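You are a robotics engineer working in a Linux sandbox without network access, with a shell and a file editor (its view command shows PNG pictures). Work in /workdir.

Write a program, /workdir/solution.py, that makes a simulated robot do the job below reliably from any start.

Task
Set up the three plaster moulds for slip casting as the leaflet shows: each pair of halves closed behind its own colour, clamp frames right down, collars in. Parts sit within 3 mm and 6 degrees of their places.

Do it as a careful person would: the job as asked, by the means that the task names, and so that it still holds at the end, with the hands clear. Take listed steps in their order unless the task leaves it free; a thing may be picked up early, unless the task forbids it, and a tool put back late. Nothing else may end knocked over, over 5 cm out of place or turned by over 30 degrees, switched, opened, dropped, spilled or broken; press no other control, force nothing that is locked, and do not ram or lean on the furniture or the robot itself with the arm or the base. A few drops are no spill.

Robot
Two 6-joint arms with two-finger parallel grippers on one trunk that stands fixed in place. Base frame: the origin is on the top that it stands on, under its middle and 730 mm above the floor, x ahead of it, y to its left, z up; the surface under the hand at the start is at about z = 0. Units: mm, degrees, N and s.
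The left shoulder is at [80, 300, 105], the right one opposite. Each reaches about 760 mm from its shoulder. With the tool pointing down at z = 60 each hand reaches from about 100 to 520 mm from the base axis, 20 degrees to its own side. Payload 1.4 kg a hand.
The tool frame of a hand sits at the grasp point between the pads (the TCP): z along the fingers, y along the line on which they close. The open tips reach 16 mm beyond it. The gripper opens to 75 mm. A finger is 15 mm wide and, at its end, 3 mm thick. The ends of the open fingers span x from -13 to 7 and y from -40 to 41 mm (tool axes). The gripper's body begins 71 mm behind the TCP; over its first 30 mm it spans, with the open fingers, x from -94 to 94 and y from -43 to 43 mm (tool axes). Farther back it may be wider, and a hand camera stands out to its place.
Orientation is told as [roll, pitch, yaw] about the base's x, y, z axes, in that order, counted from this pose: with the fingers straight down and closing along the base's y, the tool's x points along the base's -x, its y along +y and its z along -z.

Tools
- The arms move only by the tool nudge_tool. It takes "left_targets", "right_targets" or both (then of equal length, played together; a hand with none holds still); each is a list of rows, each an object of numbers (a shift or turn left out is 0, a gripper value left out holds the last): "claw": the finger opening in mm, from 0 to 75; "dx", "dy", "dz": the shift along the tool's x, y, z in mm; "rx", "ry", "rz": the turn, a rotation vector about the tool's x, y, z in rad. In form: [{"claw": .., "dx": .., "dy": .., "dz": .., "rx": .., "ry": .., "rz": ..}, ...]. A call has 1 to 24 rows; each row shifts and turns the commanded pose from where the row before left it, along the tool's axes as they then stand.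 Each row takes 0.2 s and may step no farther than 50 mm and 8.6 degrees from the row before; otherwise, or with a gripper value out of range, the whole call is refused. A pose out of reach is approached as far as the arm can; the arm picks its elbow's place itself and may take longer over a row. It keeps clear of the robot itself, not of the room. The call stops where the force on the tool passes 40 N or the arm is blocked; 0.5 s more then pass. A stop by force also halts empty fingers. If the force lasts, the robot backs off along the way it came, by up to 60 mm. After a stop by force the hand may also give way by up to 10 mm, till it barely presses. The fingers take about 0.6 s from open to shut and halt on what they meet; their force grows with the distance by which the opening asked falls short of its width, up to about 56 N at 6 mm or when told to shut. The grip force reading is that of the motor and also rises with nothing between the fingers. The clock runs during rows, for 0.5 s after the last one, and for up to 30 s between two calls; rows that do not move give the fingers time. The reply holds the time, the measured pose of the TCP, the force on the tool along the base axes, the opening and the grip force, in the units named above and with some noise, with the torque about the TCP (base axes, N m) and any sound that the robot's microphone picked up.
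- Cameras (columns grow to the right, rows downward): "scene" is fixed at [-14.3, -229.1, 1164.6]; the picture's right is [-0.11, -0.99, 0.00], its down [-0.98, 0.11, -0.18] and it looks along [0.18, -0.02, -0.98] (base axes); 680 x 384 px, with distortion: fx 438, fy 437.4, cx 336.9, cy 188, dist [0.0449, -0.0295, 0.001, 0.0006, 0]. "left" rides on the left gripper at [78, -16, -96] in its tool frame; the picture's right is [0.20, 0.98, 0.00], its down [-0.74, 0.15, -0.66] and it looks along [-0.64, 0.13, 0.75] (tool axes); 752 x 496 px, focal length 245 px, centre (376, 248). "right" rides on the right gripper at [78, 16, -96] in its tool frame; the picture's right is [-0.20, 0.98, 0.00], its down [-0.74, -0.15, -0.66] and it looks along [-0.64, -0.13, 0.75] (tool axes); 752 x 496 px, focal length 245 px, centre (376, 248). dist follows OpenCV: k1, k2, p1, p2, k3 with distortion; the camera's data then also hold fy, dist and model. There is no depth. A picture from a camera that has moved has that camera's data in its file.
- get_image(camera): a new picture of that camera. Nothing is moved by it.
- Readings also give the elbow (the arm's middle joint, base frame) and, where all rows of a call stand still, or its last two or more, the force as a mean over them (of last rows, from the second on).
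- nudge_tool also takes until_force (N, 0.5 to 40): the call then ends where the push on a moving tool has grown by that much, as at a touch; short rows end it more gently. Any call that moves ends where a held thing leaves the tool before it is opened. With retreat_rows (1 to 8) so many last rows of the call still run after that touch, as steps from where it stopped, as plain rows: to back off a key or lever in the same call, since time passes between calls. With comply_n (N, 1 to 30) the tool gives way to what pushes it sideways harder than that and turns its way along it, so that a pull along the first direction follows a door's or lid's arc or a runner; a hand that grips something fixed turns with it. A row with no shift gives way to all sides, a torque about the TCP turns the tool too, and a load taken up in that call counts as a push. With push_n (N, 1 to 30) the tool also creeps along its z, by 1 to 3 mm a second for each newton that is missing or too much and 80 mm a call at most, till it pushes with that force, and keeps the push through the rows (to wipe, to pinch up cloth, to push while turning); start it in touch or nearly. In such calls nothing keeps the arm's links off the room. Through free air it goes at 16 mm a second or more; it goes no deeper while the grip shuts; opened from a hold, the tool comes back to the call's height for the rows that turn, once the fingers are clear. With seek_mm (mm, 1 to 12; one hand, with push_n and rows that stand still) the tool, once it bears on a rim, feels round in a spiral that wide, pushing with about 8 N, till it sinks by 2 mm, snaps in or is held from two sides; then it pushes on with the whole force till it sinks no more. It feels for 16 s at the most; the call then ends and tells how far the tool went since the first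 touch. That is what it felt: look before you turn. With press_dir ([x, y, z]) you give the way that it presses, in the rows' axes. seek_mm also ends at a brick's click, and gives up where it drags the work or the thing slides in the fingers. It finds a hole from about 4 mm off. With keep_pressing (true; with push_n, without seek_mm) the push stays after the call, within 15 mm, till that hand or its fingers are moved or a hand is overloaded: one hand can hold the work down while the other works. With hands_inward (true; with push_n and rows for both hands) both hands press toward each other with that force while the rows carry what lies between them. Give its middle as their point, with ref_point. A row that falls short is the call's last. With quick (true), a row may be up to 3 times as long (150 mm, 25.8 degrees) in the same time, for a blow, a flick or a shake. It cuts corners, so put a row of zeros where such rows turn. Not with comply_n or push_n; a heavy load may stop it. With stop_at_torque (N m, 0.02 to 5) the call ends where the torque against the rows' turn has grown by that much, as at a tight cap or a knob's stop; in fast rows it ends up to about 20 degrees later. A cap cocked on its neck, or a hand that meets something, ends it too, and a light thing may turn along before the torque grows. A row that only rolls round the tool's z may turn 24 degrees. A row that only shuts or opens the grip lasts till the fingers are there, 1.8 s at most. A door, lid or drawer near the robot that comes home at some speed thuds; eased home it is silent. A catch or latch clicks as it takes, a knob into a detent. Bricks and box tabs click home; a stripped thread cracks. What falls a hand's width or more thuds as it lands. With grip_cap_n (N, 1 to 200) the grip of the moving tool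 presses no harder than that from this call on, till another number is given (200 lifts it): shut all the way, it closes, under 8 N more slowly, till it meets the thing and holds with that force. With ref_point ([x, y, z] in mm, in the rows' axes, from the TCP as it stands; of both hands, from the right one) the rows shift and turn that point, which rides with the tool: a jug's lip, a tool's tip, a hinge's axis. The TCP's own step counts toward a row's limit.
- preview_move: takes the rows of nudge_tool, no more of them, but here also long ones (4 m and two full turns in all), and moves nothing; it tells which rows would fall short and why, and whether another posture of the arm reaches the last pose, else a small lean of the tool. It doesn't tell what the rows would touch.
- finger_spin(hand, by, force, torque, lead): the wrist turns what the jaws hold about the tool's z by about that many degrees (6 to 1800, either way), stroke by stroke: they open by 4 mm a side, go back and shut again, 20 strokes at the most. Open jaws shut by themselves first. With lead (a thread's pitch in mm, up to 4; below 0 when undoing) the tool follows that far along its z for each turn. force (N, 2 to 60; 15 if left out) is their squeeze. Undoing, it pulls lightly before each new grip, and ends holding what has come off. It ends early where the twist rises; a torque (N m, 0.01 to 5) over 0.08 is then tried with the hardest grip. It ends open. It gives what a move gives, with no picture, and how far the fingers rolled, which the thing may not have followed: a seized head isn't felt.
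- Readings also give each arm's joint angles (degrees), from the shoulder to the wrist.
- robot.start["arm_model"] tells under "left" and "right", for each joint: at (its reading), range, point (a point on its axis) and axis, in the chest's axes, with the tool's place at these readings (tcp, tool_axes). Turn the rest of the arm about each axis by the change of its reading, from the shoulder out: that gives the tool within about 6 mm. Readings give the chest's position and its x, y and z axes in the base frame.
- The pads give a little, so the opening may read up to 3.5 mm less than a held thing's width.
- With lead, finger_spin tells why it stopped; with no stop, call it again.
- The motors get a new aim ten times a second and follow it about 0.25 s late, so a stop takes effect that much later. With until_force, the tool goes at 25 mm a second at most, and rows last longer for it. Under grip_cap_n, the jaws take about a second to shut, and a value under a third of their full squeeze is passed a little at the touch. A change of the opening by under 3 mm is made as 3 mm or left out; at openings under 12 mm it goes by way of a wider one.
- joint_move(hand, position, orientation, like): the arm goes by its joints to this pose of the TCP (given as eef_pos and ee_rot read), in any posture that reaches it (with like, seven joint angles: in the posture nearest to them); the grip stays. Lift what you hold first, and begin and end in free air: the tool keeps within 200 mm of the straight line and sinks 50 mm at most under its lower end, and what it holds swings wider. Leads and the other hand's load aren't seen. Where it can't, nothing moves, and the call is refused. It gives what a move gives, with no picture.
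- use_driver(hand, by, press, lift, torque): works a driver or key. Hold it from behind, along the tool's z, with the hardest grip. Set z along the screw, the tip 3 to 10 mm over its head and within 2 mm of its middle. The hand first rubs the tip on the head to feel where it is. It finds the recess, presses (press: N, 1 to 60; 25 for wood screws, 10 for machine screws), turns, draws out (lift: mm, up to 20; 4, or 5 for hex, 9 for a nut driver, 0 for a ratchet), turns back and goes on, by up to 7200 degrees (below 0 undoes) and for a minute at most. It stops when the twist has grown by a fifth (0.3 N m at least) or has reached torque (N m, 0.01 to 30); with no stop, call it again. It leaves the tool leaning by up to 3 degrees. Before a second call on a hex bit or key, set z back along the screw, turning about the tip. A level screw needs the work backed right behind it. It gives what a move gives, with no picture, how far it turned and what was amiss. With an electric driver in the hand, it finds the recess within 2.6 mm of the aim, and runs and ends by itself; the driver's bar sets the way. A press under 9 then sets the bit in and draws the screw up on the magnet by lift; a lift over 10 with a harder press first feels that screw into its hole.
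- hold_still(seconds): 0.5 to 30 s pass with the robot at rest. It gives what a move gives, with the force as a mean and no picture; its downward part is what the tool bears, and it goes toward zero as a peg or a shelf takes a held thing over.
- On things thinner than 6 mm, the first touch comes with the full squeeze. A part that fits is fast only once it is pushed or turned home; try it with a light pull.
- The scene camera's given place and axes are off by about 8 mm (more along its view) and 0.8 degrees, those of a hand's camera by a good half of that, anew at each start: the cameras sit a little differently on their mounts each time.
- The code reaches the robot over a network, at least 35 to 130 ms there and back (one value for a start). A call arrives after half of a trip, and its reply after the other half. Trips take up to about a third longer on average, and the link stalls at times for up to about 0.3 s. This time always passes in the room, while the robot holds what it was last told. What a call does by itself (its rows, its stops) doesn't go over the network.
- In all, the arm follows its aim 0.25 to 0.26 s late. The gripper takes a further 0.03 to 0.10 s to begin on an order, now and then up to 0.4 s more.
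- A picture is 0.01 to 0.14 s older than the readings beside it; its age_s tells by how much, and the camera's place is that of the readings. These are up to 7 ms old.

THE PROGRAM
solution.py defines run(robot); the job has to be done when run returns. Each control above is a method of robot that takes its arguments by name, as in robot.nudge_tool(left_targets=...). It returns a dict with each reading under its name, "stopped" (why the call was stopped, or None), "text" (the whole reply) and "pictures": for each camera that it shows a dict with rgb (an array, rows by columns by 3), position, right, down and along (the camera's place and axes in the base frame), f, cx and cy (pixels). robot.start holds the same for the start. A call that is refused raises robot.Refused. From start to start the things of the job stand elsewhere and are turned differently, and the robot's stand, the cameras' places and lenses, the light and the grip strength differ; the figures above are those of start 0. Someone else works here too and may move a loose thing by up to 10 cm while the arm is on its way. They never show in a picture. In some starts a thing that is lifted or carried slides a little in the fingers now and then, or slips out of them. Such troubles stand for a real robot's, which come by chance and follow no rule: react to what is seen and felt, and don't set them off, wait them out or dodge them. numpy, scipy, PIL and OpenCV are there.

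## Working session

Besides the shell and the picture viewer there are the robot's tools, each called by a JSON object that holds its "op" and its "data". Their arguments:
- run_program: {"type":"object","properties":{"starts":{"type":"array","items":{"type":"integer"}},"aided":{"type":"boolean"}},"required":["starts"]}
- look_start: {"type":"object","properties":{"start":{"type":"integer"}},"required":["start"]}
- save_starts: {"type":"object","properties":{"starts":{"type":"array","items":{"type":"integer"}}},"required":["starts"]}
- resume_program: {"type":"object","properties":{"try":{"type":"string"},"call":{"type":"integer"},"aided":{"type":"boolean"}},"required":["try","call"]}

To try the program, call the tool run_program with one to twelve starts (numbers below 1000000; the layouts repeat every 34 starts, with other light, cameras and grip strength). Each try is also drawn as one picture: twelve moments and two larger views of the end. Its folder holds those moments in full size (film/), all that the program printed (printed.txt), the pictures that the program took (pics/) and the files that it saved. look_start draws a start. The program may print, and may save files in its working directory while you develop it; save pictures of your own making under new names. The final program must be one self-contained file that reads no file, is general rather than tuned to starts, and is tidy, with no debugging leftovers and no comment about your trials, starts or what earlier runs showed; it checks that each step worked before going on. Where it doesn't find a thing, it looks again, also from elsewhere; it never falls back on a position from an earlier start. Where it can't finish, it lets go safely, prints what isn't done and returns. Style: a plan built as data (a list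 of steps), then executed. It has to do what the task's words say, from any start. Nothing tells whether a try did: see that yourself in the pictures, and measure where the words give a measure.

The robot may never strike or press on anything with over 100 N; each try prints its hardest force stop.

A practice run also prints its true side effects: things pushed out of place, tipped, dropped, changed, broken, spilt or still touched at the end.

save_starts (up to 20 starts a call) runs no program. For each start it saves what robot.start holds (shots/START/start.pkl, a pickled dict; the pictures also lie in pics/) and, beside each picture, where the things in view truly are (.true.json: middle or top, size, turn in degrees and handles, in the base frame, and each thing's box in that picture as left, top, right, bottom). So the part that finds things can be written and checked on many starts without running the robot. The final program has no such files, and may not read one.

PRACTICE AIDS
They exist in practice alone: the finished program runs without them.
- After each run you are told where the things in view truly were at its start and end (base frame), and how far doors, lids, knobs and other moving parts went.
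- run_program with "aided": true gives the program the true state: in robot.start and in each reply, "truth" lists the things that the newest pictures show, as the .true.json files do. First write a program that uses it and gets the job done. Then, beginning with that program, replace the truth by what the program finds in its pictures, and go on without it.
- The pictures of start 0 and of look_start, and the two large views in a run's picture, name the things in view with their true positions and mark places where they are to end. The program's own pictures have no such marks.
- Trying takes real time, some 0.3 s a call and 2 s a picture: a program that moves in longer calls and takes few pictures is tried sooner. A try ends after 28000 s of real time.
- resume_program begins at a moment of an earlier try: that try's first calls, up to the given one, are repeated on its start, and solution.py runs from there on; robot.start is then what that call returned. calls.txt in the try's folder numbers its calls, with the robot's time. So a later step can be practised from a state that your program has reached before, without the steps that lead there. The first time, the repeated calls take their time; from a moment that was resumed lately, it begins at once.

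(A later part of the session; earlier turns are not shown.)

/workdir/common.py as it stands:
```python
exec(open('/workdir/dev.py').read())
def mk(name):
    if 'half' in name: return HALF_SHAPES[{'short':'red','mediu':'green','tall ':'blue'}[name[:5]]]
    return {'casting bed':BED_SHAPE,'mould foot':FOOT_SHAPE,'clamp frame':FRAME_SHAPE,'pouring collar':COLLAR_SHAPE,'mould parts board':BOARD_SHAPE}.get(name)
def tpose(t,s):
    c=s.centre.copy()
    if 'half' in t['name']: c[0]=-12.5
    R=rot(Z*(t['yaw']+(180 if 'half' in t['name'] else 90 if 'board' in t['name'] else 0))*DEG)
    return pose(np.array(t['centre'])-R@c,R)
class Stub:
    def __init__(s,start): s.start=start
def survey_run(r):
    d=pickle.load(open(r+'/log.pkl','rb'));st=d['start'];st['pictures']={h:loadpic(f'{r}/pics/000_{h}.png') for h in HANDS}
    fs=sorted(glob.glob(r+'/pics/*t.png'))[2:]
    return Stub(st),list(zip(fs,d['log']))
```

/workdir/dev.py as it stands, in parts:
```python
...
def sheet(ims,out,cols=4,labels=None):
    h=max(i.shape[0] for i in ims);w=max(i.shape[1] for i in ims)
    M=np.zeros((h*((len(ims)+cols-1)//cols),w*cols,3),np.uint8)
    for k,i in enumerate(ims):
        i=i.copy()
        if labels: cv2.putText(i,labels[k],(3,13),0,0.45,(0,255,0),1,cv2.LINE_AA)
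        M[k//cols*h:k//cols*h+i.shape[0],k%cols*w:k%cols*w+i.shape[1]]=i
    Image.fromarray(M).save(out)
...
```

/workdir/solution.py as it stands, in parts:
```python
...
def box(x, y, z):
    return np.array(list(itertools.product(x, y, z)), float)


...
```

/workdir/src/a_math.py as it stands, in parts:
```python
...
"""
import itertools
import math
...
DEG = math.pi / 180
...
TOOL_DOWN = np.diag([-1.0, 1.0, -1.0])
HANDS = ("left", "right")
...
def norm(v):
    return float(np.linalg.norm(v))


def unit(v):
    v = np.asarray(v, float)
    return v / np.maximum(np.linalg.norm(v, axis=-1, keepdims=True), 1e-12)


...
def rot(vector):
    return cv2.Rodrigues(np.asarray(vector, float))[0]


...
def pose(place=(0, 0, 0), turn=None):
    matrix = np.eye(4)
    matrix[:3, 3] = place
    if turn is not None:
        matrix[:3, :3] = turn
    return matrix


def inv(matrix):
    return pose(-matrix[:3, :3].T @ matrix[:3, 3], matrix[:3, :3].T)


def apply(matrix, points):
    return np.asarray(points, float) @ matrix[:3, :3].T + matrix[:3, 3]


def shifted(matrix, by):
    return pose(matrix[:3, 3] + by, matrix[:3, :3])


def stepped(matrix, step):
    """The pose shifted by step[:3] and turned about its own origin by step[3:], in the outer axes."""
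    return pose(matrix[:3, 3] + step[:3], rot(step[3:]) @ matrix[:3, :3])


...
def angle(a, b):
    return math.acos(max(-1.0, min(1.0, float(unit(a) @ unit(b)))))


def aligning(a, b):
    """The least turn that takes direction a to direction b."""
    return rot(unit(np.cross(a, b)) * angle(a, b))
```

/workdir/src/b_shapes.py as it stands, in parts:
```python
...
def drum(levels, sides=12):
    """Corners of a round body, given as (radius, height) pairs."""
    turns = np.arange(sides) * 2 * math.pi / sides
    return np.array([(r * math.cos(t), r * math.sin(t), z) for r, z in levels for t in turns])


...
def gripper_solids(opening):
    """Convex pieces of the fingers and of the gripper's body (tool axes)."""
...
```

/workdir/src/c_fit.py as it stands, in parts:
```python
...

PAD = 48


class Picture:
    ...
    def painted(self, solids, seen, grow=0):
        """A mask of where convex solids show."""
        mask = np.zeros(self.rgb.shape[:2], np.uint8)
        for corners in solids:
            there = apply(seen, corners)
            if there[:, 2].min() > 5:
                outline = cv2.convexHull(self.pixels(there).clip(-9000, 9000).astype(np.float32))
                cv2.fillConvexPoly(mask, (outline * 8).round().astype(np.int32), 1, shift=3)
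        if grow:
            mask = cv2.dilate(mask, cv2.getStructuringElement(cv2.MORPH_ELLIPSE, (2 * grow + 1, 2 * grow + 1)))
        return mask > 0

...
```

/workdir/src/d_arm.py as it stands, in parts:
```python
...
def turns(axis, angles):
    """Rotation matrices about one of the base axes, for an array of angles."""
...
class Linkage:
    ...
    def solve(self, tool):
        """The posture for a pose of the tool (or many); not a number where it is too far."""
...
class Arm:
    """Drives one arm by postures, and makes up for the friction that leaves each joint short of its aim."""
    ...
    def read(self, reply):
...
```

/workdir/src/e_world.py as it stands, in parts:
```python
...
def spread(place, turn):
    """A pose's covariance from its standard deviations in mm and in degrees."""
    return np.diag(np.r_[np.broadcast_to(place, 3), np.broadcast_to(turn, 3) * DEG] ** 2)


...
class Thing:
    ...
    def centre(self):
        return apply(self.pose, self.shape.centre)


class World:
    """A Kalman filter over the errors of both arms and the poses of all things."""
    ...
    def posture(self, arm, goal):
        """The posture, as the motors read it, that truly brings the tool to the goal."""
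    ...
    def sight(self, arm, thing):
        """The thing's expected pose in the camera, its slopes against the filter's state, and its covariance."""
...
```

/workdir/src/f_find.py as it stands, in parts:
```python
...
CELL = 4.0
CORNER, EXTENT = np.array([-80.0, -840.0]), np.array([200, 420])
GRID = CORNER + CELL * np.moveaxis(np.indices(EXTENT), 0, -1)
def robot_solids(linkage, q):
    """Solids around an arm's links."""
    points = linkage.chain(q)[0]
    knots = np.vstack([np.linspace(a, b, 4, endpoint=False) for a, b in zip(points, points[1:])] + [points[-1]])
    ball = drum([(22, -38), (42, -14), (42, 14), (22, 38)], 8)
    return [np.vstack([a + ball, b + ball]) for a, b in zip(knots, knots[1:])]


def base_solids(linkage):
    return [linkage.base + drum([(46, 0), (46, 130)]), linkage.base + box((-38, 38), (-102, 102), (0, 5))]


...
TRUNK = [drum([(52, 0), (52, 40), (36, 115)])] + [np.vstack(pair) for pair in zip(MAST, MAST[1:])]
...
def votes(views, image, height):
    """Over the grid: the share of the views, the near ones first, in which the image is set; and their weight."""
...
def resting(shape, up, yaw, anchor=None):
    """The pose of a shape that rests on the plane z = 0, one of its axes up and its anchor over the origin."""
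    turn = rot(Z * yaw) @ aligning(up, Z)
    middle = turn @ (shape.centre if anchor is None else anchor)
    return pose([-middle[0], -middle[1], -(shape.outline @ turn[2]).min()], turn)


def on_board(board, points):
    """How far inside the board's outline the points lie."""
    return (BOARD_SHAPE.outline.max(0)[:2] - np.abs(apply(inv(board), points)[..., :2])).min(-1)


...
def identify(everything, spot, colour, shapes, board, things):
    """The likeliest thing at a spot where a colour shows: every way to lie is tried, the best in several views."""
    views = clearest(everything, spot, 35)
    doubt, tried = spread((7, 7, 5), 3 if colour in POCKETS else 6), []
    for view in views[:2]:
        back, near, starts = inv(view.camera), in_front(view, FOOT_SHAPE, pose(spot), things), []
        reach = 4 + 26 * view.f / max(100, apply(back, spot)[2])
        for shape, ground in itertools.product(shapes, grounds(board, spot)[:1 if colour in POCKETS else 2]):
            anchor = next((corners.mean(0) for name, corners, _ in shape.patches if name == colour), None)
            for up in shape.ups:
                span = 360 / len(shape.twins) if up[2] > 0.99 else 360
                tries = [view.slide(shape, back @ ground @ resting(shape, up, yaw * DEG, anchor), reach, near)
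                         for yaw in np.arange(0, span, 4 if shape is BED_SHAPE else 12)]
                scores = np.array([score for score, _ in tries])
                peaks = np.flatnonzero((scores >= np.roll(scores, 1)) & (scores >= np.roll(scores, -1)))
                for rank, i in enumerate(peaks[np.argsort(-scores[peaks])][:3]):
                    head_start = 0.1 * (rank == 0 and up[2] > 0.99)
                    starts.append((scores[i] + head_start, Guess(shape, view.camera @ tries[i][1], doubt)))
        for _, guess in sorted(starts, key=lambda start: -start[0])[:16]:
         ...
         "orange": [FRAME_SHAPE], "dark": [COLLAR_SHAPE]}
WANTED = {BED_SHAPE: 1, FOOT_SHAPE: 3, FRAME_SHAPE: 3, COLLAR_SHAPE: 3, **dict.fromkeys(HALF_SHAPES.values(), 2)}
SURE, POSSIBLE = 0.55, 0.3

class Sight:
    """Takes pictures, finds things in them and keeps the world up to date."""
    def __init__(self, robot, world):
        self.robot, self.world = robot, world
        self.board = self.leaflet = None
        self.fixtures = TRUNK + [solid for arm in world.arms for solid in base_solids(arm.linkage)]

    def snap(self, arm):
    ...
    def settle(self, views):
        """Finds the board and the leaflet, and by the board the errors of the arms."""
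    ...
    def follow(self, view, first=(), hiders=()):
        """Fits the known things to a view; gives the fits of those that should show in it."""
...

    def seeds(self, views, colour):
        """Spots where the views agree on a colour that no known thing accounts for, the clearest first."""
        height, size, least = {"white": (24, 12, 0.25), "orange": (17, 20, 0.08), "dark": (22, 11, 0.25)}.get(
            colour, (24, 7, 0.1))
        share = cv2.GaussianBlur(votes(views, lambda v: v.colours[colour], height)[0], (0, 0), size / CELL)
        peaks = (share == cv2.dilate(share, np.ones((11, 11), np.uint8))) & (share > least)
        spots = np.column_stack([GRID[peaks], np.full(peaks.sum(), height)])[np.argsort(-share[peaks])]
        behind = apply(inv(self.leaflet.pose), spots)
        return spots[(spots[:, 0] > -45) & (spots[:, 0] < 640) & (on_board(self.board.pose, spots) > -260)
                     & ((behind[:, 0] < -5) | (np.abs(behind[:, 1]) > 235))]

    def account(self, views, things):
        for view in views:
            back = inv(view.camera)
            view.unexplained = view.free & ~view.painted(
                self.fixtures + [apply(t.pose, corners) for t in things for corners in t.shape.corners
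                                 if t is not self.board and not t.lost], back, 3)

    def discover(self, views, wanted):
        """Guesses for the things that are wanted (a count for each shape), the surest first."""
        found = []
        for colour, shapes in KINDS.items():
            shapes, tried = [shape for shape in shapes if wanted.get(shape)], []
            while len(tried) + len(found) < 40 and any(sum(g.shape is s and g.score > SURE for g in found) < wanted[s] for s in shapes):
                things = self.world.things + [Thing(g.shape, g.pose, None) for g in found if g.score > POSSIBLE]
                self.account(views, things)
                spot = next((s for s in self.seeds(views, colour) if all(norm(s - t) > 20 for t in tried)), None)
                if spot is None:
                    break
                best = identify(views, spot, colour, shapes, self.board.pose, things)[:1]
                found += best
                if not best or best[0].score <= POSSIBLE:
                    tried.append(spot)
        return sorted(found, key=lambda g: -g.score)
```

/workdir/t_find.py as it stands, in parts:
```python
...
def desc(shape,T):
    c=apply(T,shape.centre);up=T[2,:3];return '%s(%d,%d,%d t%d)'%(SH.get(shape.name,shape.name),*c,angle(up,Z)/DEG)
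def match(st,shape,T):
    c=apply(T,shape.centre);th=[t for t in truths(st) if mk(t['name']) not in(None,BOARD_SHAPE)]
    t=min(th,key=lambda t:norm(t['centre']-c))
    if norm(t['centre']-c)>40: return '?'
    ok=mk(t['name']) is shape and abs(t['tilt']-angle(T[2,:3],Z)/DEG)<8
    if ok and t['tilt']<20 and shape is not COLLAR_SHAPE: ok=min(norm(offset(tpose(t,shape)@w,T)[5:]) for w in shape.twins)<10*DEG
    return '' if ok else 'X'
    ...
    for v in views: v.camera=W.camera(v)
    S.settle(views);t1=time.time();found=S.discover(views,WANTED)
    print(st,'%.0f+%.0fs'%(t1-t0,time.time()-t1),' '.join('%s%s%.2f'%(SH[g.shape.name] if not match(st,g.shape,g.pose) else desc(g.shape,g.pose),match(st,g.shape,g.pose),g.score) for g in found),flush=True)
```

```bash
cd /workdir && python - <<'E'
s=open('/workdir/src/f_find.py').read()
i=s.index('KINDS =');j=s.index("WANTED =")
s=s[:i]+'''# What gives a thing away: a colour at a height, the size of its blot, the least share of the views, and the shapes.
CLUES = [("green", 24, 7, 0.1, [BED_SHAPE]), ("blue", 24, 7, 0.1, [BED_SHAPE]),
         *((colour, HEIGHTS[colour] + 6, 7, 0.07, [shape]) for colour, shape in HALF_SHAPES.items()),
         ("white", 24, 12, 0.25, [FOOT_SHAPE, *HALF_SHAPES.values()]),
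         ("orange", 17, 20, 0.08, [FRAME_SHAPE]), ("dark", 22, 11, 0.25, [COLLAR_SHAPE])]
'''+s[j:]
s=s.replace("3 if colour in POCKETS else 6), []","3 if BED_SHAPE in shapes else 6), []").replace("[:1 if colour in POCKETS else 2]","[:1 if BED_SHAPE in shapes else 2]")
s=s.replace("            for up in shape.ups:\n","            for up in shape.ups[:1 if anchor is not None else None]:\n")
s=s.replace('''    def seeds(self, views, colour):''','''    def seeds(self, views, colour, height, size, least):''')
s=s.replace('''        height, size, least = {"white": (24, 12, 0.25), "orange": (17, 20, 0.08), "dark": (22, 11, 0.25)}.get(
            colour, (24, 7, 0.1))
''','')
i=s.index("    def discover(")
s=s[:i]+'''    def discover(self, views, wanted):
        """Guesses for the things that are wanted (a count for each shape), the surest first."""
        found = []
        for *clue, shapes in CLUES:
            shapes, tried = [shape for shape in shapes if wanted.get(shape)], []
            for _ in range(24 if len(shapes) > 1 else 9):
                if all(sum(g.shape is shape and g.score > SURE for g in found) >= wanted[shape] for shape in shapes):
                    break
                things = self.world.things + [Thing(guess.shape, guess.pose, None) for guess in found]
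                self.account(views, things)
                spot = next((s for s in self.seeds(views, *clue) if all(norm(s - t) > 20 for t in tried)), None)
                if spot is None:
                    break
                best = identify(views, spot, clue[0], shapes, self.board.pose, things)[:1]
                if best and best[0].score > (POSSIBLE if clue[0] not in POCKETS else SURE):
                    found += best
                else:
                    tried.append(spot)
        return sorted(found, key=lambda g: -g.score)

    def missing(self):
        counts = {shape: count - sum(t.shape is shape and not t.lost for t in self.world.things)
                  for shape, count in WANTED.items()}
        return {shape: count for shape, count in counts.items() if count}

    def seat(self, shape, place):
        """The pose and its doubt; a thing that lies level on the board or on the table is set down on it."""
        up = max(shape.ups, key=lambda axis: place[2, :3] @ axis)
        level = pose(place[:3, 3], aligning(place[:3, :3] @ up, Z) @ place[:3, :3])
        corners = apply(level, shape.outline)
        lowest = corners[:, 2].min()
        depths = on_board(self.board.pose, corners[corners[:, 2] < lowest + 1])
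        if angle(place[:3, :3] @ up, Z) < 4 * DEG and (depths.min() > 3 or depths.max() < -3):
            ground = BOARD * (depths.min() > 0)
            if abs(lowest - ground) < 6:
                return shifted(level, (ground - lowest) * Z), spread((6, 6, 0.5), (0.5, 0.5, 3))
        return place, spread((6, 6, 5), 3)

    def take_stock(self, views, least=POSSIBLE):
        """Looks for what is missing in the views, and enters what it finds in the world."""
        for guess in self.discover(views, self.missing()):
            if guess.shape in self.missing() and guess.score > least:
                place, doubt = self.seat(guess.shape, guess.pose)
                lost = [t for t in self.world.things if t.lost and t.shape is guess.shape]
                if lost:
                    self.world.put(min(lost, key=lambda t: norm(t.pose[:3, 3] - place[:3, 3])), place, doubt)
                else:
                    self.world.add(guess.shape, place, doubt)
        for view in views:
            self.follow(view)

    def clutter(self, views):
        """Over the grid, the height of the red cloth that lies about, carved from its outlines."""
        self.account(views, self.world.things)
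        blots = {}
        for view in views:
            red = view.colours["red"] & view.unexplained
            warm = cv2.morphologyEx((red | view.colours["orange"] & view.unexplained).astype(np.uint8),
                                    cv2.MORPH_CLOSE, np.ones((7, 7), np.uint8))
            count, labels = cv2.connectedComponents(warm)
            blots[view] = np.zeros_like(warm)
            for label in np.flatnonzero(np.bincount(labels[red], minlength=count) > 400):
                cv2.fillConvexPoly(blots[view], cv2.convexHull(np.argwhere((labels == label) & red)[:, ::-1]), 1)
        heights, below = np.zeros(EXTENT, np.float32), True
        for height in range(10, 200, 10):
            share, weight = votes(views, lambda v: blots[v] > 0, height)
            filled = (share * (weight + 0.15) > 0.7 * weight) & (weight > 0.3)
            below = filled & (cv2.dilate(heights, np.ones((7, 7), np.uint8)) >= height - 10)
            heights[below] = height
        return heights + 8 * (heights > 0)
'''
s=s.replace("SURE, POSSIBLE = 0.55, 0.3","SURE, POSSIBLE = 0.55, 0.4").replace("        heights, below = np.zeros(EXTENT, np.float32), True\n","        heights = np.zeros(EXTENT, np.float32)\n")
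s=s.replace('''            below = filled & (cv2.dilate(heights, np.ones((7, 7), np.uint8)) >= height - 10)
            heights[below] = height
''','''            heights[filled & (cv2.dilate(heights, np.ones((7, 7), np.uint8)) >= height - 10)] = height
''')
open('/workdir/src/f_find.py','w').write(s)
s=open('/workdir/t_find.py').read()
i=s.index("    S.settle(views);t1")
s=s[:i]+'''    S.settle(views);t1=time.time();S.take_stock(views);H=S.clutter(views)
    print(st,'%.0f+%.0fs'%(t1-t0,time.time()-t1),[s.name for s in S.missing()],' '.join(desc(t.shape,t.pose)+match(st,t.shape,t.pose) for t in W.things[2:] if match(st,t.shape,t.pose)),H.max(),flush=True)
    pickle.dump(dict(things=[(t.shape.name,t.pose) for t in W.things],H=H,errors=W.errors),open(f'scenes/{st}.pkl','wb'))
'''
open('/workdir/t_find.py','w').write(s)
E
mkdir -p scenes; export OMP_NUM_THREADS=1 OPENBLAS_NUM_THREADS=1; (python t_find.py 0 > o0.txt 2>&1 & python t_find.py 1 > o1.txt 2>&1; wait; cat o0.txt o1.txt)
cat > t_map.py <<'E'
exec(open('common.py').read())
byname={s.name:s for s in [BOARD_SHAPE,LEAFLET_SHAPE,*WANTED]}
def draw(d,scale=0.31):
    H=cv2.resize(d['H'],None,fx=4*scale,fy=4*scale);im=np.dstack([H*1.7,H*0,H*0]).clip(0,255).astype(np.uint8)
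    P=lambda p:np.round((p[:,1::-1]-CORNER[::-1])*scale).astype(np.int32)
    for n,T in d['things']:
        s=byname[n];c={'white':(255,255,255),'orange':(255,128,0),'dark':(160,0,255),'wood':(200,200,80),'brown':(120,80,40)}[s.colour]
        for cs in s.corners: cv2.polylines(im,[cv2.convexHull(P(apply(T,cs)))],True,c)
        for col,cs,f in s.patches: cv2.polylines(im,[P(apply(T,cs))],True,{'red':(255,0,0),'green':(0,255,0),'blue':(60,120,255)}[col])
    for p in[(0,0,45),(60,300,40),(60,-300,40)]: cv2.circle(im,tuple(P(np.array([p]))[0].tolist()),int(p[2]*scale),(128,128,128))
    return np.ascontiguousarray(im[::-1,::-1])
if __name__=='__main__':
    fs=sorted(glob.glob('scenes/*.pkl'));sheet([draw(pickle.load(open(f,'rb'))) for f in fs],'v/a.png',3,fs)
E
python t_map.py
```

```text
102 6+23s []  198.0
105 5+31s [] S(126,-191,14 t89)? 198.0
110 7+32s [] T(316,-174,44 t0)? 198.0
116 5+25s []  198.0
121 5+27s []  198.0
129 5+38s []  198.0
104 6+26s []  198.0
108 5+28s []  198.0
112 5+26s []  198.0
119 5+36s []  198.0
123 5+26s [] M(232,-237,35 t9)? F(142,-41,16 t7)? 198.0
132 5+24s []  198.0
```

View /workdir/v/a.png

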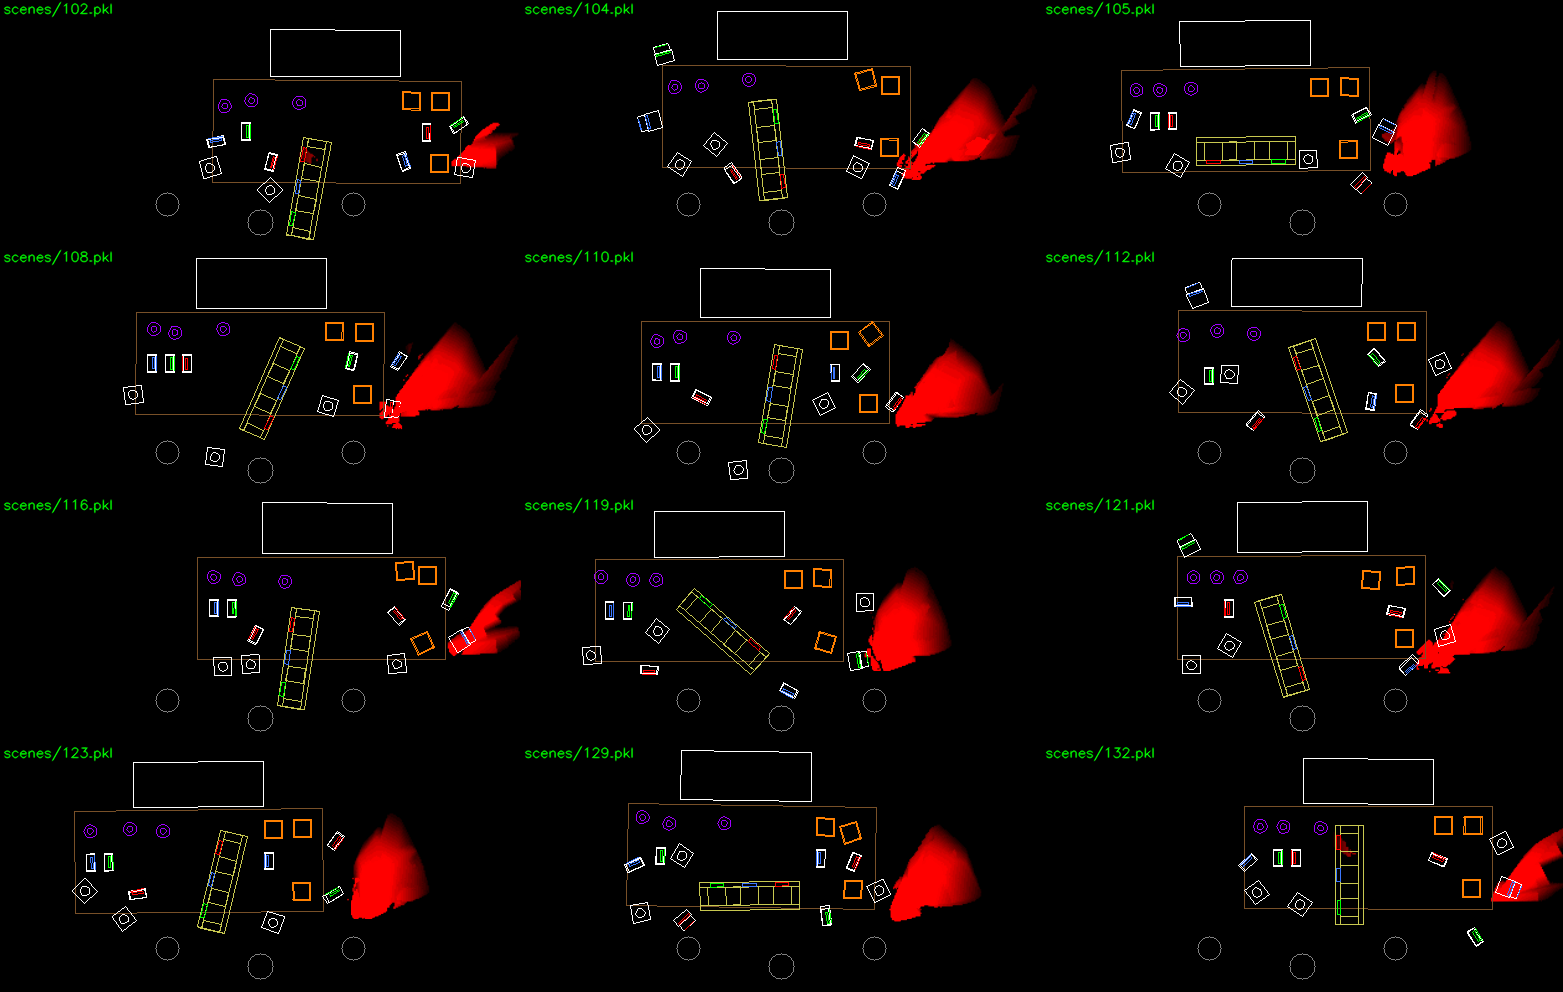

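```bash
cd /workdir && python - <<'E'
s=open('/workdir/src/f_find.py').read()
i=s.index("        heights = np.zeros(EXTENT, np.float32)")
s=s[:i]+'''        heights = np.zeros(EXTENT, np.float32)
        for height in range(10, 170, 10):
            share, weight = votes(views, lambda v: blots[v] > 0, height)
            heights[(share * (weight + 0.15) > 0.7 * weight) & (weight > 0.15) & (heights == height - 10)] = height
        heights = cv2.morphologyEx(heights, cv2.MORPH_OPEN, disc(3))
        count, labels = cv2.connectedComponents((heights > 0).astype(np.uint8))
        return heights * (np.bincount(labels[heights > 70], minlength=count) > 60)[labels]
'''
open('/workdir/src/f_find.py','w').write(s)
s=open('/workdir/src/c_fit.py').read()
s=s.replace("cv2.getStructuringElement(cv2.MORPH_ELLIPSE, (2 * grow + 1, 2 * grow + 1))","disc(grow)")
s=s.replace("PAD = 48\n",'''def disc(radius):
    return cv2.getStructuringElement(cv2.MORPH_ELLIPSE, (2 * radius + 1, 2 * radius + 1))


PAD = 48
''')
open('/workdir/src/c_fit.py','w').write(s)
E
export OMP_NUM_THREADS=1 OPENBLAS_NUM_THREADS=1; (python t_find.py 0 > o0.txt 2>&1 & python t_find.py 1 > o1.txt 2>&1; wait; cat o0.txt o1.txt | cut -c1-60); python t_map.py
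```

```text
102 8+26s []  140.0
105 7+26s [] S(126,-191,14 t89)? 160.0
110 6+26s [] T(316,-174,44 t0)? 160.0
116 6+21s []  150.0
121 5+23s []  160.0
129 4+35s []  160.0
104 8+34s []  160.0
108 5+27s []  160.0
112 5+25s []  160.0
119 5+32s []  160.0
123 5+23s [] M(232,-237,35 t9)? F(142,-41,16 t7)? 160.0
132 4+22s []  160.0
```

View /workdir/v/a.png

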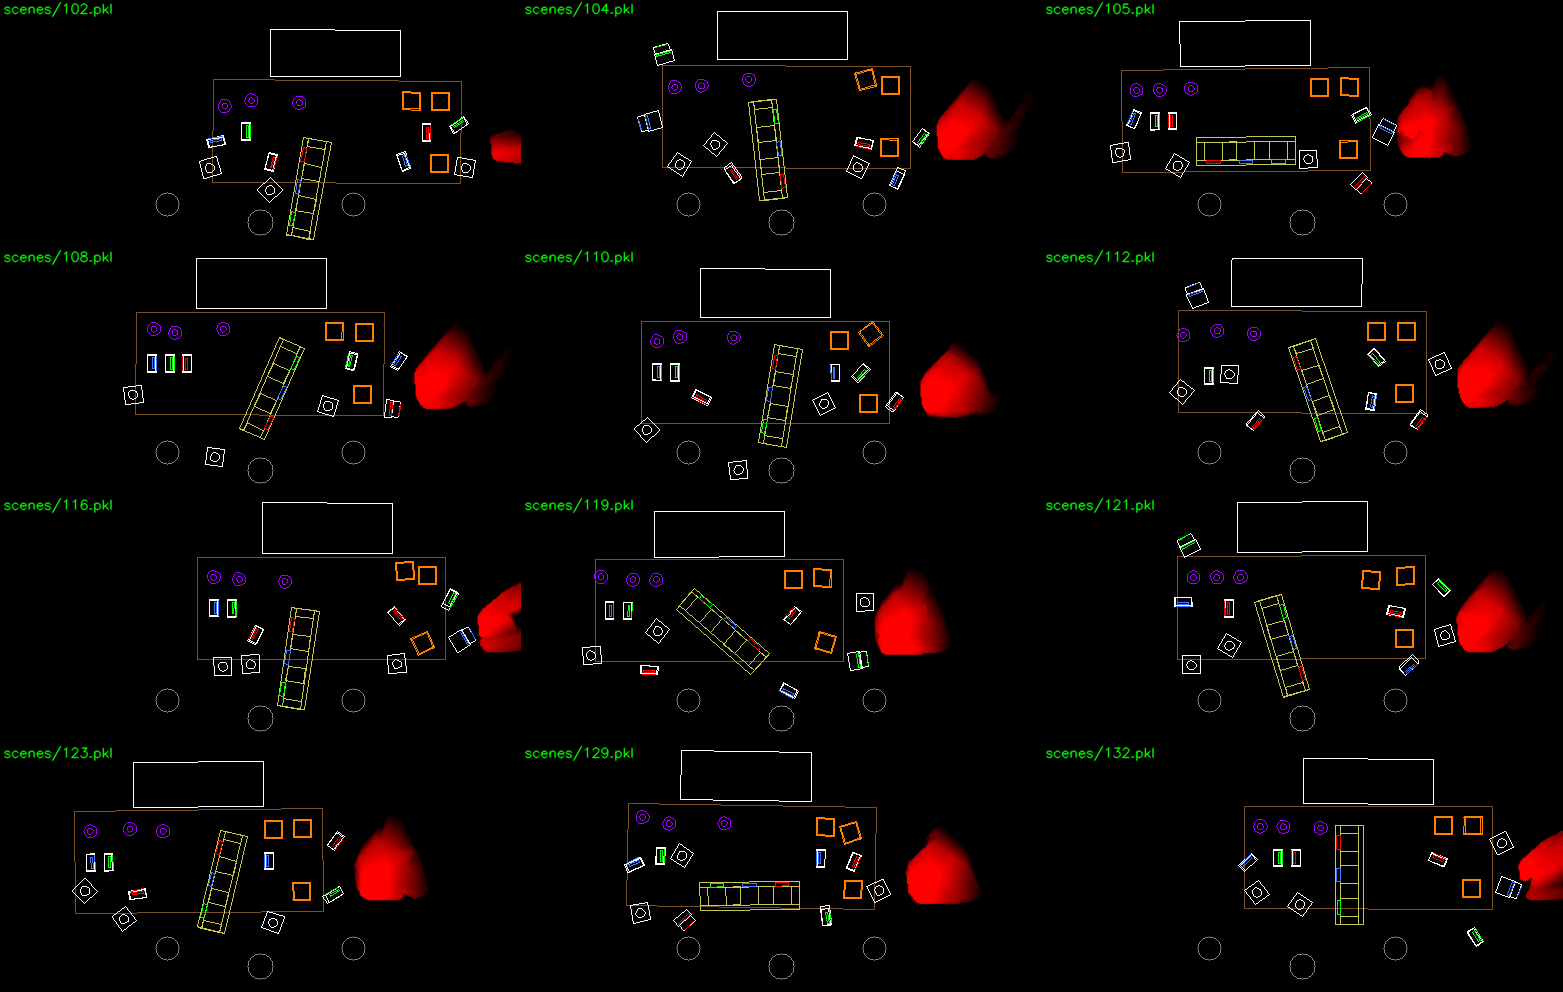

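```bash
cd /workdir && cat > src/g_plan.py <<'E'


# ---------------------------------------------------------------- grips, obstacles and routes

BITE = np.array([0, 0, 10.0])     # the point between the fingertips that a grip is aimed by (tool axes)
SLACK = 15                        # how much wider than the thing the fingers open


def surface(solids, spacing):
    """Points that cover the surfaces of convex solids."""
    points = []
    for corners in solids:
        for a, b, c in corners[ConvexHull(corners).simplices]:
            count = math.ceil(2 * max(norm(a - b), norm(a - c), norm(b - c)) / spacing)
            i, j = np.triu_indices(count + 1)
            points.append(a + np.outer(i / count, b - a) + np.outer(1 - j / count, c - a))
    points = np.vstack([*solids, *points])
    firsts = np.unique(np.round(points / spacing), axis=0, return_index=True)[1]
    return np.unique(np.vstack([*solids, points[firsts]]), axis=0)


@functools.cache
def hand_points(opening):
    """Points on the fingers, the gripper's body, its motor and its camera (tool axes)."""
    solids = gripper_solids(opening)
    body = [box((-88, 11), (-48, 48), (-106, -68)), box((8, 93), (-30, 30), (-125, -81)),
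            drum([(36, -215), (36, -106)], 8) - 45 * X]
    return np.vstack([surface(solids[0:10:5], 5), surface(solids[1:5] + solids[6:10], 13), surface(body, 20)])


@functools.cache
def shape_points(shape):
    return surface(shape.corners, 9)


@dataclass
class Grip:
    pose: np.ndarray          # the tool in the thing's axes
    width: float
    cost: float


def grip_at(point, lean, flip, width, cost=0.0):
    """The fingers close along the thing's y; the hand leans from its z toward its x."""
    turn = turns(1, lean * DEG) @ TOOL_DOWN @ turns(2, flip * math.pi)
    return Grip(pose(np.asarray(point, float) - turn @ BITE, turn), width, cost)


@functools.cache
def grips(shape):
    if shape in HALF_SHAPES.values():
        height, found = shape.outline[:, 2].max(), []
        step = height - SHOULDER
        for lean, flip in itertools.product(range(-130, 131, 10), (0, 1)):
            if abs(lean) <= 50:
                found += [grip_at((x, 0, step - 8), lean, flip, 56, cost) for x, cost in ((-14, 0), (-19, 0.2))]
            if abs(lean) >= 40:
                found.append(grip_at((-14 + 3 * np.sign(lean), 0, step - 9), lean, flip, 56, 0.1))
            if 50 <= abs(lean) <= 60:
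                found.append(grip_at((-12.5 + np.sign(lean), 0, height - 10), lean, flip, 50, 0.6))
        return found
    width, heights = {FOOT_SHAPE: (56, (15, 18)), FRAME_SHAPE: (58, (9.5, 13)), COLLAR_SHAPE: (42, (17, 20))}[shape]
    return [grip_at((0, 0, height + abs(lean) / 12), lean, 0, width, cost)
            for lean in range(-40, 41, 10) for height, cost in zip(heights, (0, 0.8))]


def overhang(grip, shape, below):
    """How far the fingers stand out over a half's parting face, below some height."""
    points = apply(grip.pose, hand_points(grip.width))
    return points[points[:, 2] < below, 0].max(initial=-99)


def raster(solids, step, heights):
    """Raises a height map to the tops of convex solids."""
    for corners in solids:
        planes = ConvexHull(corners).equations
        low = np.maximum((corners.min(0)[:2] - CORNER) // step, 0).astype(int)
        high = np.minimum((corners.max(0)[:2] - CORNER) // step + 2, heights.shape).astype(int)
        if (high > low).all():
            cells = CORNER + step * (low + np.moveaxis(np.indices(high - low), 0, -1))
            slope = np.where(np.abs(planes[:, 2]) < 1e-4, 1e-4, planes[:, 2])
            levels = -(cells @ planes[:, :2].T + planes[:, 3] - 0.5) / slope
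            top, bottom = levels[..., slope > 0].min(-1), levels[..., slope < 0].max(-1)
            patch = heights[low[0]:high[0], low[1]:high[1]]
            np.maximum(patch, np.where(top >= bottom, top, 0), out=patch)
    return heights


class Terrain:
    """Height maps of what the hand has to keep clear of, each with a wider margin than the one before."""
    STEP, MARGINS, COSTS = 2.0, (2, 6, 12), (np.inf, 3.0, 0.6, 0.0)

    def __init__(self, sight, without=(), resting_arm=None):
        def heights(solids):
            return raster(solids, self.STEP, np.zeros(EXTENT * int(CELL / self.STEP), np.float32))

        def placed(things):
            return [apply(thing.pose, corners) for thing in things for corners in thing.shape.corners]

        things = [thing for thing in sight.world.things if thing not in without and not thing.lost]
        floors = [thing for thing in things if thing.shape in (BOARD_SHAPE, BED_SHAPE)]
        self.floor = heights(placed(floors) + [base_solids(arm.linkage)[1] for arm in sight.world.arms])
        self.parts = heights(placed(set(things) - set(floors) - {sight.leaflet}))
        fixed = placed([sight.leaflet]) + TRUNK + [base_solids(arm.linkage)[0] for arm in sight.world.arms]
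        if resting_arm:
            fixed += robot_solids(resting_arm.linkage, resting_arm.q)
            fixed.append(apply(sight.world.tool(resting_arm), box((-95, 95), (-65, 65), (-130, 16))))
        fixed = grown(heights(fixed), 4)
        cloth = cv2.resize(sight.cloth, self.floor.shape[::-1], interpolation=cv2.INTER_NEAREST)
        self.maps = []
        for margin in self.MARGINS:
            solid = np.maximum(grown(np.maximum(self.parts, fixed), margin // 2), grown(cloth, margin - 6))
            self.maps.append(np.maximum(grown(self.floor, 1) + 0.5 + margin / 8, solid + margin * (solid > 0)))
        self.wide = grown(self.maps[0], 18)

    def at(self, heights, points):
        cells = np.clip((points[..., :2] - CORNER) / self.STEP + 0.5, 0, np.array(heights.shape) - 1).astype(int)
        return heights[cells[..., 0], cells[..., 1]]

    def cost(self, tools, points):
        """For each pose of the tool, the cost of how near the points (tool axes) come to anything."""
        there = points @ tools[:, :3, :3].transpose(0, 2, 1) + tools[:, None, :3, 3]
        return np.take(self.COSTS, sum((there[..., 2] > self.at(heights, there)).all(1) for heights in self.maps))

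    def spares_arm(self, linkage, postures):
        """Whether the forearm stays clear in each posture."""
        points = linkage.chain(postures)[0]
        there = np.linspace(points[:, 1], points[:, 2], 7, axis=1)
        return (there[..., 2] - 38 > self.at(self.wide, there)).all(1)


def grown(heights, cells):
    return cv2.dilate(heights, disc(cells)) if cells >= 0 else cv2.erode(heights, disc(-cells))


def upward(tools):
    """The way that comes nearest to straight up and still runs along the pads."""
    closing = tools[..., :3, 1]
    return unit(Z - closing * closing[..., 2:])


def raised(tools, by):
    higher = tools.copy()
    higher[..., :3, 3] += upward(tools) * by
    return higher


def reach_cost(world, arm, tools, rise):
    """How awkward it is for an arm to take these poses and to rise from them."""
    offsets, _, stand = world.errors[arm.hand][:3]
    back = pose(arm.linkage.base) @ inv(stepped(pose(arm.linkage.base), stand))
    low, high = (arm.linkage.solve(back @ t) - offsets for t in (tools, raised(tools, rise)))
    room = np.minimum(arm.linkage.room(low), arm.linkage.room(high) + 2 * DEG) / DEG
    with np.errstate(invalid="ignore"):
        cost = (1 + tools[..., 2, 2]) * 5 + np.maximum(0, 12 - room) / 6 + np.maximum(0, 2 - low[..., 2] / (20 * DEG))
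        return np.where(room > 4, cost, np.inf)


@dataclass
class Move:
    """One pick and the placement that follows it."""
    arm: Arm
    grip: Grip
    twin: np.ndarray          # which of the thing's like sides the grip is counted from
    goal: np.ndarray          # where the thing ends, counted from that side
    final: bool
    cost: float


class Router:
    """Finds the cheapest chain of grips that takes a thing to a goal, setting it down on the way if need be."""
    RELAY = 4.0

    def __init__(self, sight, thing, barred=()):
        self.sight, self.world, self.thing, self.shape = sight, sight.world, thing, thing.shape
        self.terrain, self.grips = Terrain(sight, [thing]), grips(thing.shape)
        self.twins = thing.shape.twins[::2 if len(thing.shape.twins) > 4 else 1]
        self.sides = self.twins[:, None] @ np.array([grip.pose for grip in self.grips])
        self.rise = 30 + self.shape.radius / 2
        self.first = self.costs(thing.pose, self.terrain)
        for hand, grip in barred:
            self.first[HANDS.index(hand), :, [g is grip for g in self.grips]] += 3
        self.stops = None

    def reach(self, places):
        """Costs by place, arm, side and grip, as far as the arms' reach goes."""
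        tools = places[:, None, None] @ self.sides
        own = np.array([grip.cost for grip in self.grips])
        costs = np.full((len(places), 2) + self.sides.shape[:2], np.inf)
        for i, arm in enumerate(self.world.arms):
            near = (tools[..., 2, 2] < -0.45) & (np.linalg.norm(tools[..., :3, 3] - arm.linkage.base, axis=-1) < 640)
            costs[:, i][near] = reach_cost(self.world, arm, tools[near], self.rise)
        return costs + own / 2

    def costs(self, place, terrain):
        """Costs by arm, side and grip of holding the thing at a place."""
        costs = self.reach(place[None])[0]
        for g in np.flatnonzero(np.isfinite(costs).any((0, 1))):
            tools, points = place @ self.sides[:, g], hand_points(self.grips[g].width + SLACK)
            costs[:, :, g] += np.maximum(terrain.cost(tools, points), terrain.cost(raised(tools, 25), points))
        for i, arm in enumerate(self.world.arms):
            open_ = np.isfinite(costs[i])
            postures = np.nan_to_num(arm.linkage.solve(place @ self.sides[open_]))
            costs[i][open_] += np.where(terrain.spares_arm(arm.linkage, postures), 0, np.inf)
        return costs

    def lay_out_stops(self):
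        """Poses in which the thing could be set down on free, level ground."""
        terrain, board = self.terrain, self.sight.board.pose
        spots = np.column_stack([GRID[::7, ::7].reshape(-1, 2), np.zeros(GRID[::7, ::7].size // 2)])
        depth, size = on_board(board, spots), self.shape.radius
        spots[:, 2] = BOARD * (depth > 0)
        free = terrain.at(grown(np.maximum(terrain.floor, terrain.maps[0] - 2), int(size / 2) + 6), spots) < spots[:, 2] + 1.5
        spots = spots[free & (np.abs(depth) > size) & (depth > -130) & (spots[:, 0] > 90)]
        ups = self.shape.ups[:1]
        if self.shape in HALF_SHAPES.values():
            ups += [up for up in self.shape.ups[1:] if self.thing.pose[2, :3] @ up > 0.7]
        turned = [resting(self.shape, up, yaw * DEG) for up in ups for yaw in range(0, 360 // len(self.twins), 20)]
        self.stops = np.array([shifted(place, spot) for spot in spots for place in turned]).reshape(-1, 4, 4)
        self.detours = np.linalg.norm(self.stops[:, :2, 3] - self.thing.pose[:2, 3], axis=1) / 1000
        self.table = self.reach(self.stops).min(2).reshape(len(self.stops), -1)
        for first in range(len(turned)):
            tools = turned[first] @ self.sides[0]
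            low = [(hand_points(g.width) @ t[2, :3]).min() + t[2, 3] < 0.8 for g, t in zip(self.grips, tools)]
            self.table[first::len(turned), np.tile(low, 2)] = np.inf
        self.checked = {}

    def route(self, goal, last):
        """The first move of the cheapest chain; last holds the costs of ending at the goal."""
        start, end = self.first.min(1).ravel(), last.min(1).ravel()
        if not (np.isfinite(start).any() and np.isfinite(end).any()):
            return None
        chain, cost = [int((start + end).argmin())], (start + end).min()
        if cost > start.min() + end.min() + self.RELAY:
            if self.stops is None:
                self.lay_out_stops()
            chain, cost = self.search(start, end)
        if not np.isfinite(cost):
            return None
        i, g = divmod(chain[0], len(self.grips))
        place, costs = (goal, last) if len(chain) == 1 else (self.stops[chain[1]], self.checked[chain[1]])
        return Move(self.world.arms[i], self.grips[g], self.twins[self.first[i, :, g].argmin()],
                    place @ self.twins[costs[i, :, g].argmin()], len(chain) == 1, float(cost))

    def search(self, start, end):
        """The cheapest chain of grips and stops; a stop is checked for obstacles once a chain passes it."""
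        while True:
            holds, rests = [start], []
            for _ in range(3 if len(self.stops) else 0):
                rests.append((holds[-1] + self.table).min(1) + self.detours + self.RELAY)
                holds.append((rests[-1][:, None] + self.table).min(0))
            totals = np.array(holds) + end
            count, grip = np.unravel_index(totals.argmin(), totals.shape)
            chain = [int(grip)]
            for level in reversed(range(count)):
                stop = int((rests[level] + self.table[:, chain[0]]).argmin())
                chain = [int((holds[level] + self.table[stop]).argmin()), stop] + chain
            fresh = set(chain[1::2]) - set(self.checked)
            if not fresh or not np.isfinite(totals.min()):
                return chain, totals.min()
            for stop in fresh:
                self.checked[stop] = self.costs(self.stops[stop], self.terrain)
                self.table[stop] = self.checked[stop].min(1).ravel()


def aloft(linkage, q, height, inward=1.0):
    """A posture like q, but with the hand at least so high; it leans outward as far as that needs."""
    tool, swing = linkage.tool(q), turns(2, q[0])
    place = tool[:3, 3] + Z * max(0, height - tool[2, 3])
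    out = (place - linkage.base) @ swing[:, 0]
    tries = [pose(place - swing[:, 0] * (out - min(out, max(170, out * inward)) + nearer),
                  rot(-swing[:, 1] * lean * DEG) @ tool[:3, :3])
             for nearer in (0, 40, 80, 130) for lean in (0, 5, 10, 15, 20, 25, 30, 40)]
    postures = linkage.solve(np.array(tries))
    return postures[np.argmax(linkage.room(postures) > 3 * DEG)]


def transit(world, terrain, arm, goal, points):
    """Postures that lead to the goal posture, as low as is safe for the points (tool axes); None if there are none."""
    linkage, error = arm.linkage, inv(arm.linkage.tool(arm.q)) @ world.tool(arm)
    best = np.inf, None
    for inward, height in itertools.product((1.0, 0.6), (0, 70, 95, 120, 145, 170, 200, 230, 270)):
        path = [aloft(linkage, q, height, inward) for q in (arm.q, goal)] * (height > 0) + [goal]
        if inward < 1:
            path = [aloft(linkage, arm.q, height), *path[:-1], aloft(linkage, goal, height), goal]
        knots = [arm.q, *path]
        postures = np.vstack([np.linspace(a, b, 2 + int(np.abs(b - a).max() / (3 * DEG))) for a, b in zip(knots, knots[1:])])
        if (linkage.room(postures) > 0).all() and terrain.spares_arm(linkage, postures).all():
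            tools = linkage.tool(postures) @ error
            ends = np.minimum(*(np.linalg.norm(tools[:, :3, 3] - tools[i, :3, 3], axis=1) for i in (0, -1)))
            tools[:, 2, 3] -= np.clip(ends / 4 - 2, -2, 12)
            costs = terrain.cost(tools, points)
            cost = np.where(ends < 25, np.minimum(costs, 0.1 * np.isfinite(costs) + 2 * np.isinf(costs)), costs).max()
            if cost < best[0]:
                best = cost, path
            if cost <= 0.1:
                break
    return best[1]
E
sed -i 's/^import itertools/import functools\nimport itertools/' src/a_math.py
python - <<'E'
s=open('/workdir/src/f_find.py').read()
s=s.replace("        self.board = self.leaflet = None\n","        self.board = self.leaflet = None\n        self.cloth = np.zeros(EXTENT, np.float32)\n")
open('/workdir/src/f_find.py','w').write(s)
E
cat > src/h_steps.py <<'E'


# ---------------------------------------------------------------- the plan

@dataclass(frozen=True)
class Step:
    """One part to be put in its place on the bed."""
    stage: str
    colour: str
    shape: Shape
    height: float             # of its place over the bed's underside
    turned: bool = False
    depth: float = 0.0        # how far it sinks into or over what takes it
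    slide: float = 0.0        # how far it is slid along the bed

    @property
    def place(self):
        return pose((POCKETS[self.colour], 0, self.height), turns(2, math.pi * self.turned))

    def __str__(self):
        return f"{self.stage} of the {self.colour} mould"


def leaflet_steps():
    """The leaflet's steps in their order; within each, the three moulds may be served in any order."""
    base = FLOOR + FOOT
    return [
        [Step("foot", c, FOOT_SHAPE, FLOOR, depth=6) for c in POCKETS],
        [Step("left half", c, HALF_SHAPES[c], base, slide=8) for c in POCKETS],
        [Step("right half", c, HALF_SHAPES[c], base, turned=True, slide=8) for c in POCKETS],
        [Step("frame", c, FRAME_SHAPE, base + HEIGHTS[c] - SHOULDER, depth=SHOULDER) for c in POCKETS],
        [Step("collar", c, COLLAR_SHAPE, base + HEIGHTS[c] - SPIGOT, depth=SPIGOT) for c in POCKETS],
    ]


def ending(router, step, goal, mould):
    """The costs of each way to hold the part as it goes into its place; mould holds the parts already there."""
    terrain = Terrain(router.sight, [router.thing, *mould])
    costs = np.maximum(*(router.costs(goal @ pose(way), terrain) for way in ((0, 0, 0), (-step.slide, 0, step.depth))))
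    top = step.shape.outline[:, 2].max()
    for g, grip in enumerate(router.grips):
        lean = angle(grip.pose[:3, 2], -Z)
        costs[:, :, g] += np.inf if lean > 41 * DEG else (lean / (25 * DEG)) ** 2
        if step.turned:
            beside, above = overhang(grip, step.shape, top - SHOULDER + 1), overhang(grip, step.shape, top)
            costs[:, :, g] += np.inf if beside > -1.5 else 1.0 * (above > -1)
    return costs
E
cat > t_plan.py <<'E'
exec(open('t_map.py').read().split("if __name__")[0]);import sys,copy
rb,_=survey_run('runs/009_start102');ARMS=[Arm(rb,h) for h in HANDS]
def scene(d):
    W=World(ARMS);W.errors=d['errors'];S=Sight(None,W)
    for n,T in d['things']: W.add(byname[n],T,spread(1,1))
    S.board,S.leaflet=W.things[:2];S.cloth=d['H'];return W,S
def dry(d):
    W,S=scene(d);bed=[t for t in W.things if t.shape is BED_SHAPE][0];done={};out=[]
    for stage in leaflet_steps():
        todo=list(stage)
        while todo:
            opts=[];routers={}
            for st in todo:
                for t in W.things:
                    if t.shape is st.shape and t not in done.values():
                        r=routers.setdefault(t,None) or Router(S,t);routers[t]=r;goal=bed.pose@st.place
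                        m=r.route(goal,ending(r,st,goal,[p for s,p in done.items() if s.colour==st.colour]))
                        if m: opts.append((m.cost,st,t,m))
            if not opts: out.append('FAIL:%s %s'%([str(s) for s in todo],[(desc(t),np.isfinite(r.first).any()) for t,r in routers.items()]));return out
            c,st,t,m=min(opts,key=lambda o:o[0]);txt=''
            for k in range(5):
                txt+='%s%d'%(m.arm.hand[0],round(angle(m.grip.pose[:3,2],-Z)/DEG));t.pose=m.goal
                if m.final: break
                r=Router(S,t);goal=bed.pose@st.place;m=r.route(goal,ending(r,st,goal,[p for s,p in done.items() if s.colour==st.colour]))
            out.append('%s:%.0f'%(txt,c));done[st]=t;todo.remove(st)
        out.append('|')
    return out
def desc(t): return '%s(%d,%d t%d)'%(t.shape.name,*t.centre[:2],angle(t.pose[2,:3],Z)/DEG)
if __name__=='__main__':
    for f in sorted(glob.glob('scenes/*.pkl'))[int(sys.argv[1])::2]:
        t0=time.time();o=dry(pickle.load(open(f,'rb')));print(f[7:-4],'%.0fs'%(time.time()-t0),' '.join(o),flush=True)
E
export OMP_NUM_THREADS=1 OPENBLAS_NUM_THREADS=1; python -c "
exec(open('dev.py').read());print(len(hand_points(70)),len(grips(HALF_SHAPES['red'])))"; (timeout 500 python t_plan.py 0 > o0.txt 2>&1 & timeout 500 python t_plan.py 1 > o1.txt 2>&1; wait; cat o0.txt o1.txt)
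```

```text
639 92
102 18s r10:0 l10:1 r10:2 | r0:0 r10:0 r0:1 | r0:1 r10:2 l0r0:5 | r10:0 r10:1 r10:1 | r10:0 r10:1 r20:1 |
105 35s l0:0 l0:0 l10:0 | l0:0 l10:0 l0:1 | r10:1 r110r50l10:12 r130l50l10:17 | l10:2 r20:2 r40l10:9 | l10:0 l10:0 l10:1 |
110 26s r0:0 l0:0 l10:0 | l10:0 r10:0 l10r10:5 | l10:1 r0r10:5 r30r10:7 | r10:1 r20:3 r20:3 | l10:0 l20:1 l20:1 |
116 21s r0:0 r0:0 r0:0 | r0:0 l10:2 l10:2 | r0r10:5 r120l40:15 FAIL:['right half of the green mould'] [('green half(386,-612 t12)', np.False_)]
121 30s l0:0 l10:1 r40:6 | l0:0 l10:0 r10l0:5 | r0r10:4 r20l0:5 l100l50l10:12 | r10:0 r20:2 r30:4 | l10:0 l10:0 l10:0 |
129 40s l0:0 l10:0 r30:2 | l0:0 r10:0 l0:0 | r20:2 r0l0:5 l120l50r10:14 | r10:0 r20:1 r0l10:5 | l10:0 l10:0 l10:0 |
104 31s l0:0 r0:0 l0:1 | r10:1 r20r10:6 r30l10:7 | l0:1 l50l10:7 l110l50l10:12 | r0:1 r10:2 FAIL:['frame of the green mould'] [('frame(461,-273 t1)', np.False_)]
108 24s r0:0 l0:0 l10:1 | l0:0 r10:0 l10:0 | r10:2 l20:3 r100r50r10:12 | r10:1 r10:1 FAIL:['frame of the green mould'] [('frame(449,-239 t3)', np.False_)]
112 25s l0:0 l0:0 r20:2 | l10:1 l0:1 r0:1 | r10:1 r20l10:7 l110l50l10:13 | r10:0 r10:1 r10:1 | l20:1 l20:1 l20:1 |
119 35s l0:0 l10:0 r10l0:5 | l0:0 l10:0 l10:0 | r10:1 r20l0:5 r110r50l0:12 | l10:1 l30:3 r40l10:10 | l10:0 l10:0 l20:1 |
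123 25s l0:0 l0:0 l0:0 | l10:0 l10:3 l10l10:5 | l10:2 r10l10:6 r0l10:6 | l20:2 l20:2 r20:2 | l10:1 l10:1 l10:1 |
132 12s r0:0 l20:1 r30:3 | r0:0 r10:0 r30:3 | r20:2 r0r10:5 FAIL:['right half of the blue mould'] [('blue half(254,-667 t89)', np.False_)]
```

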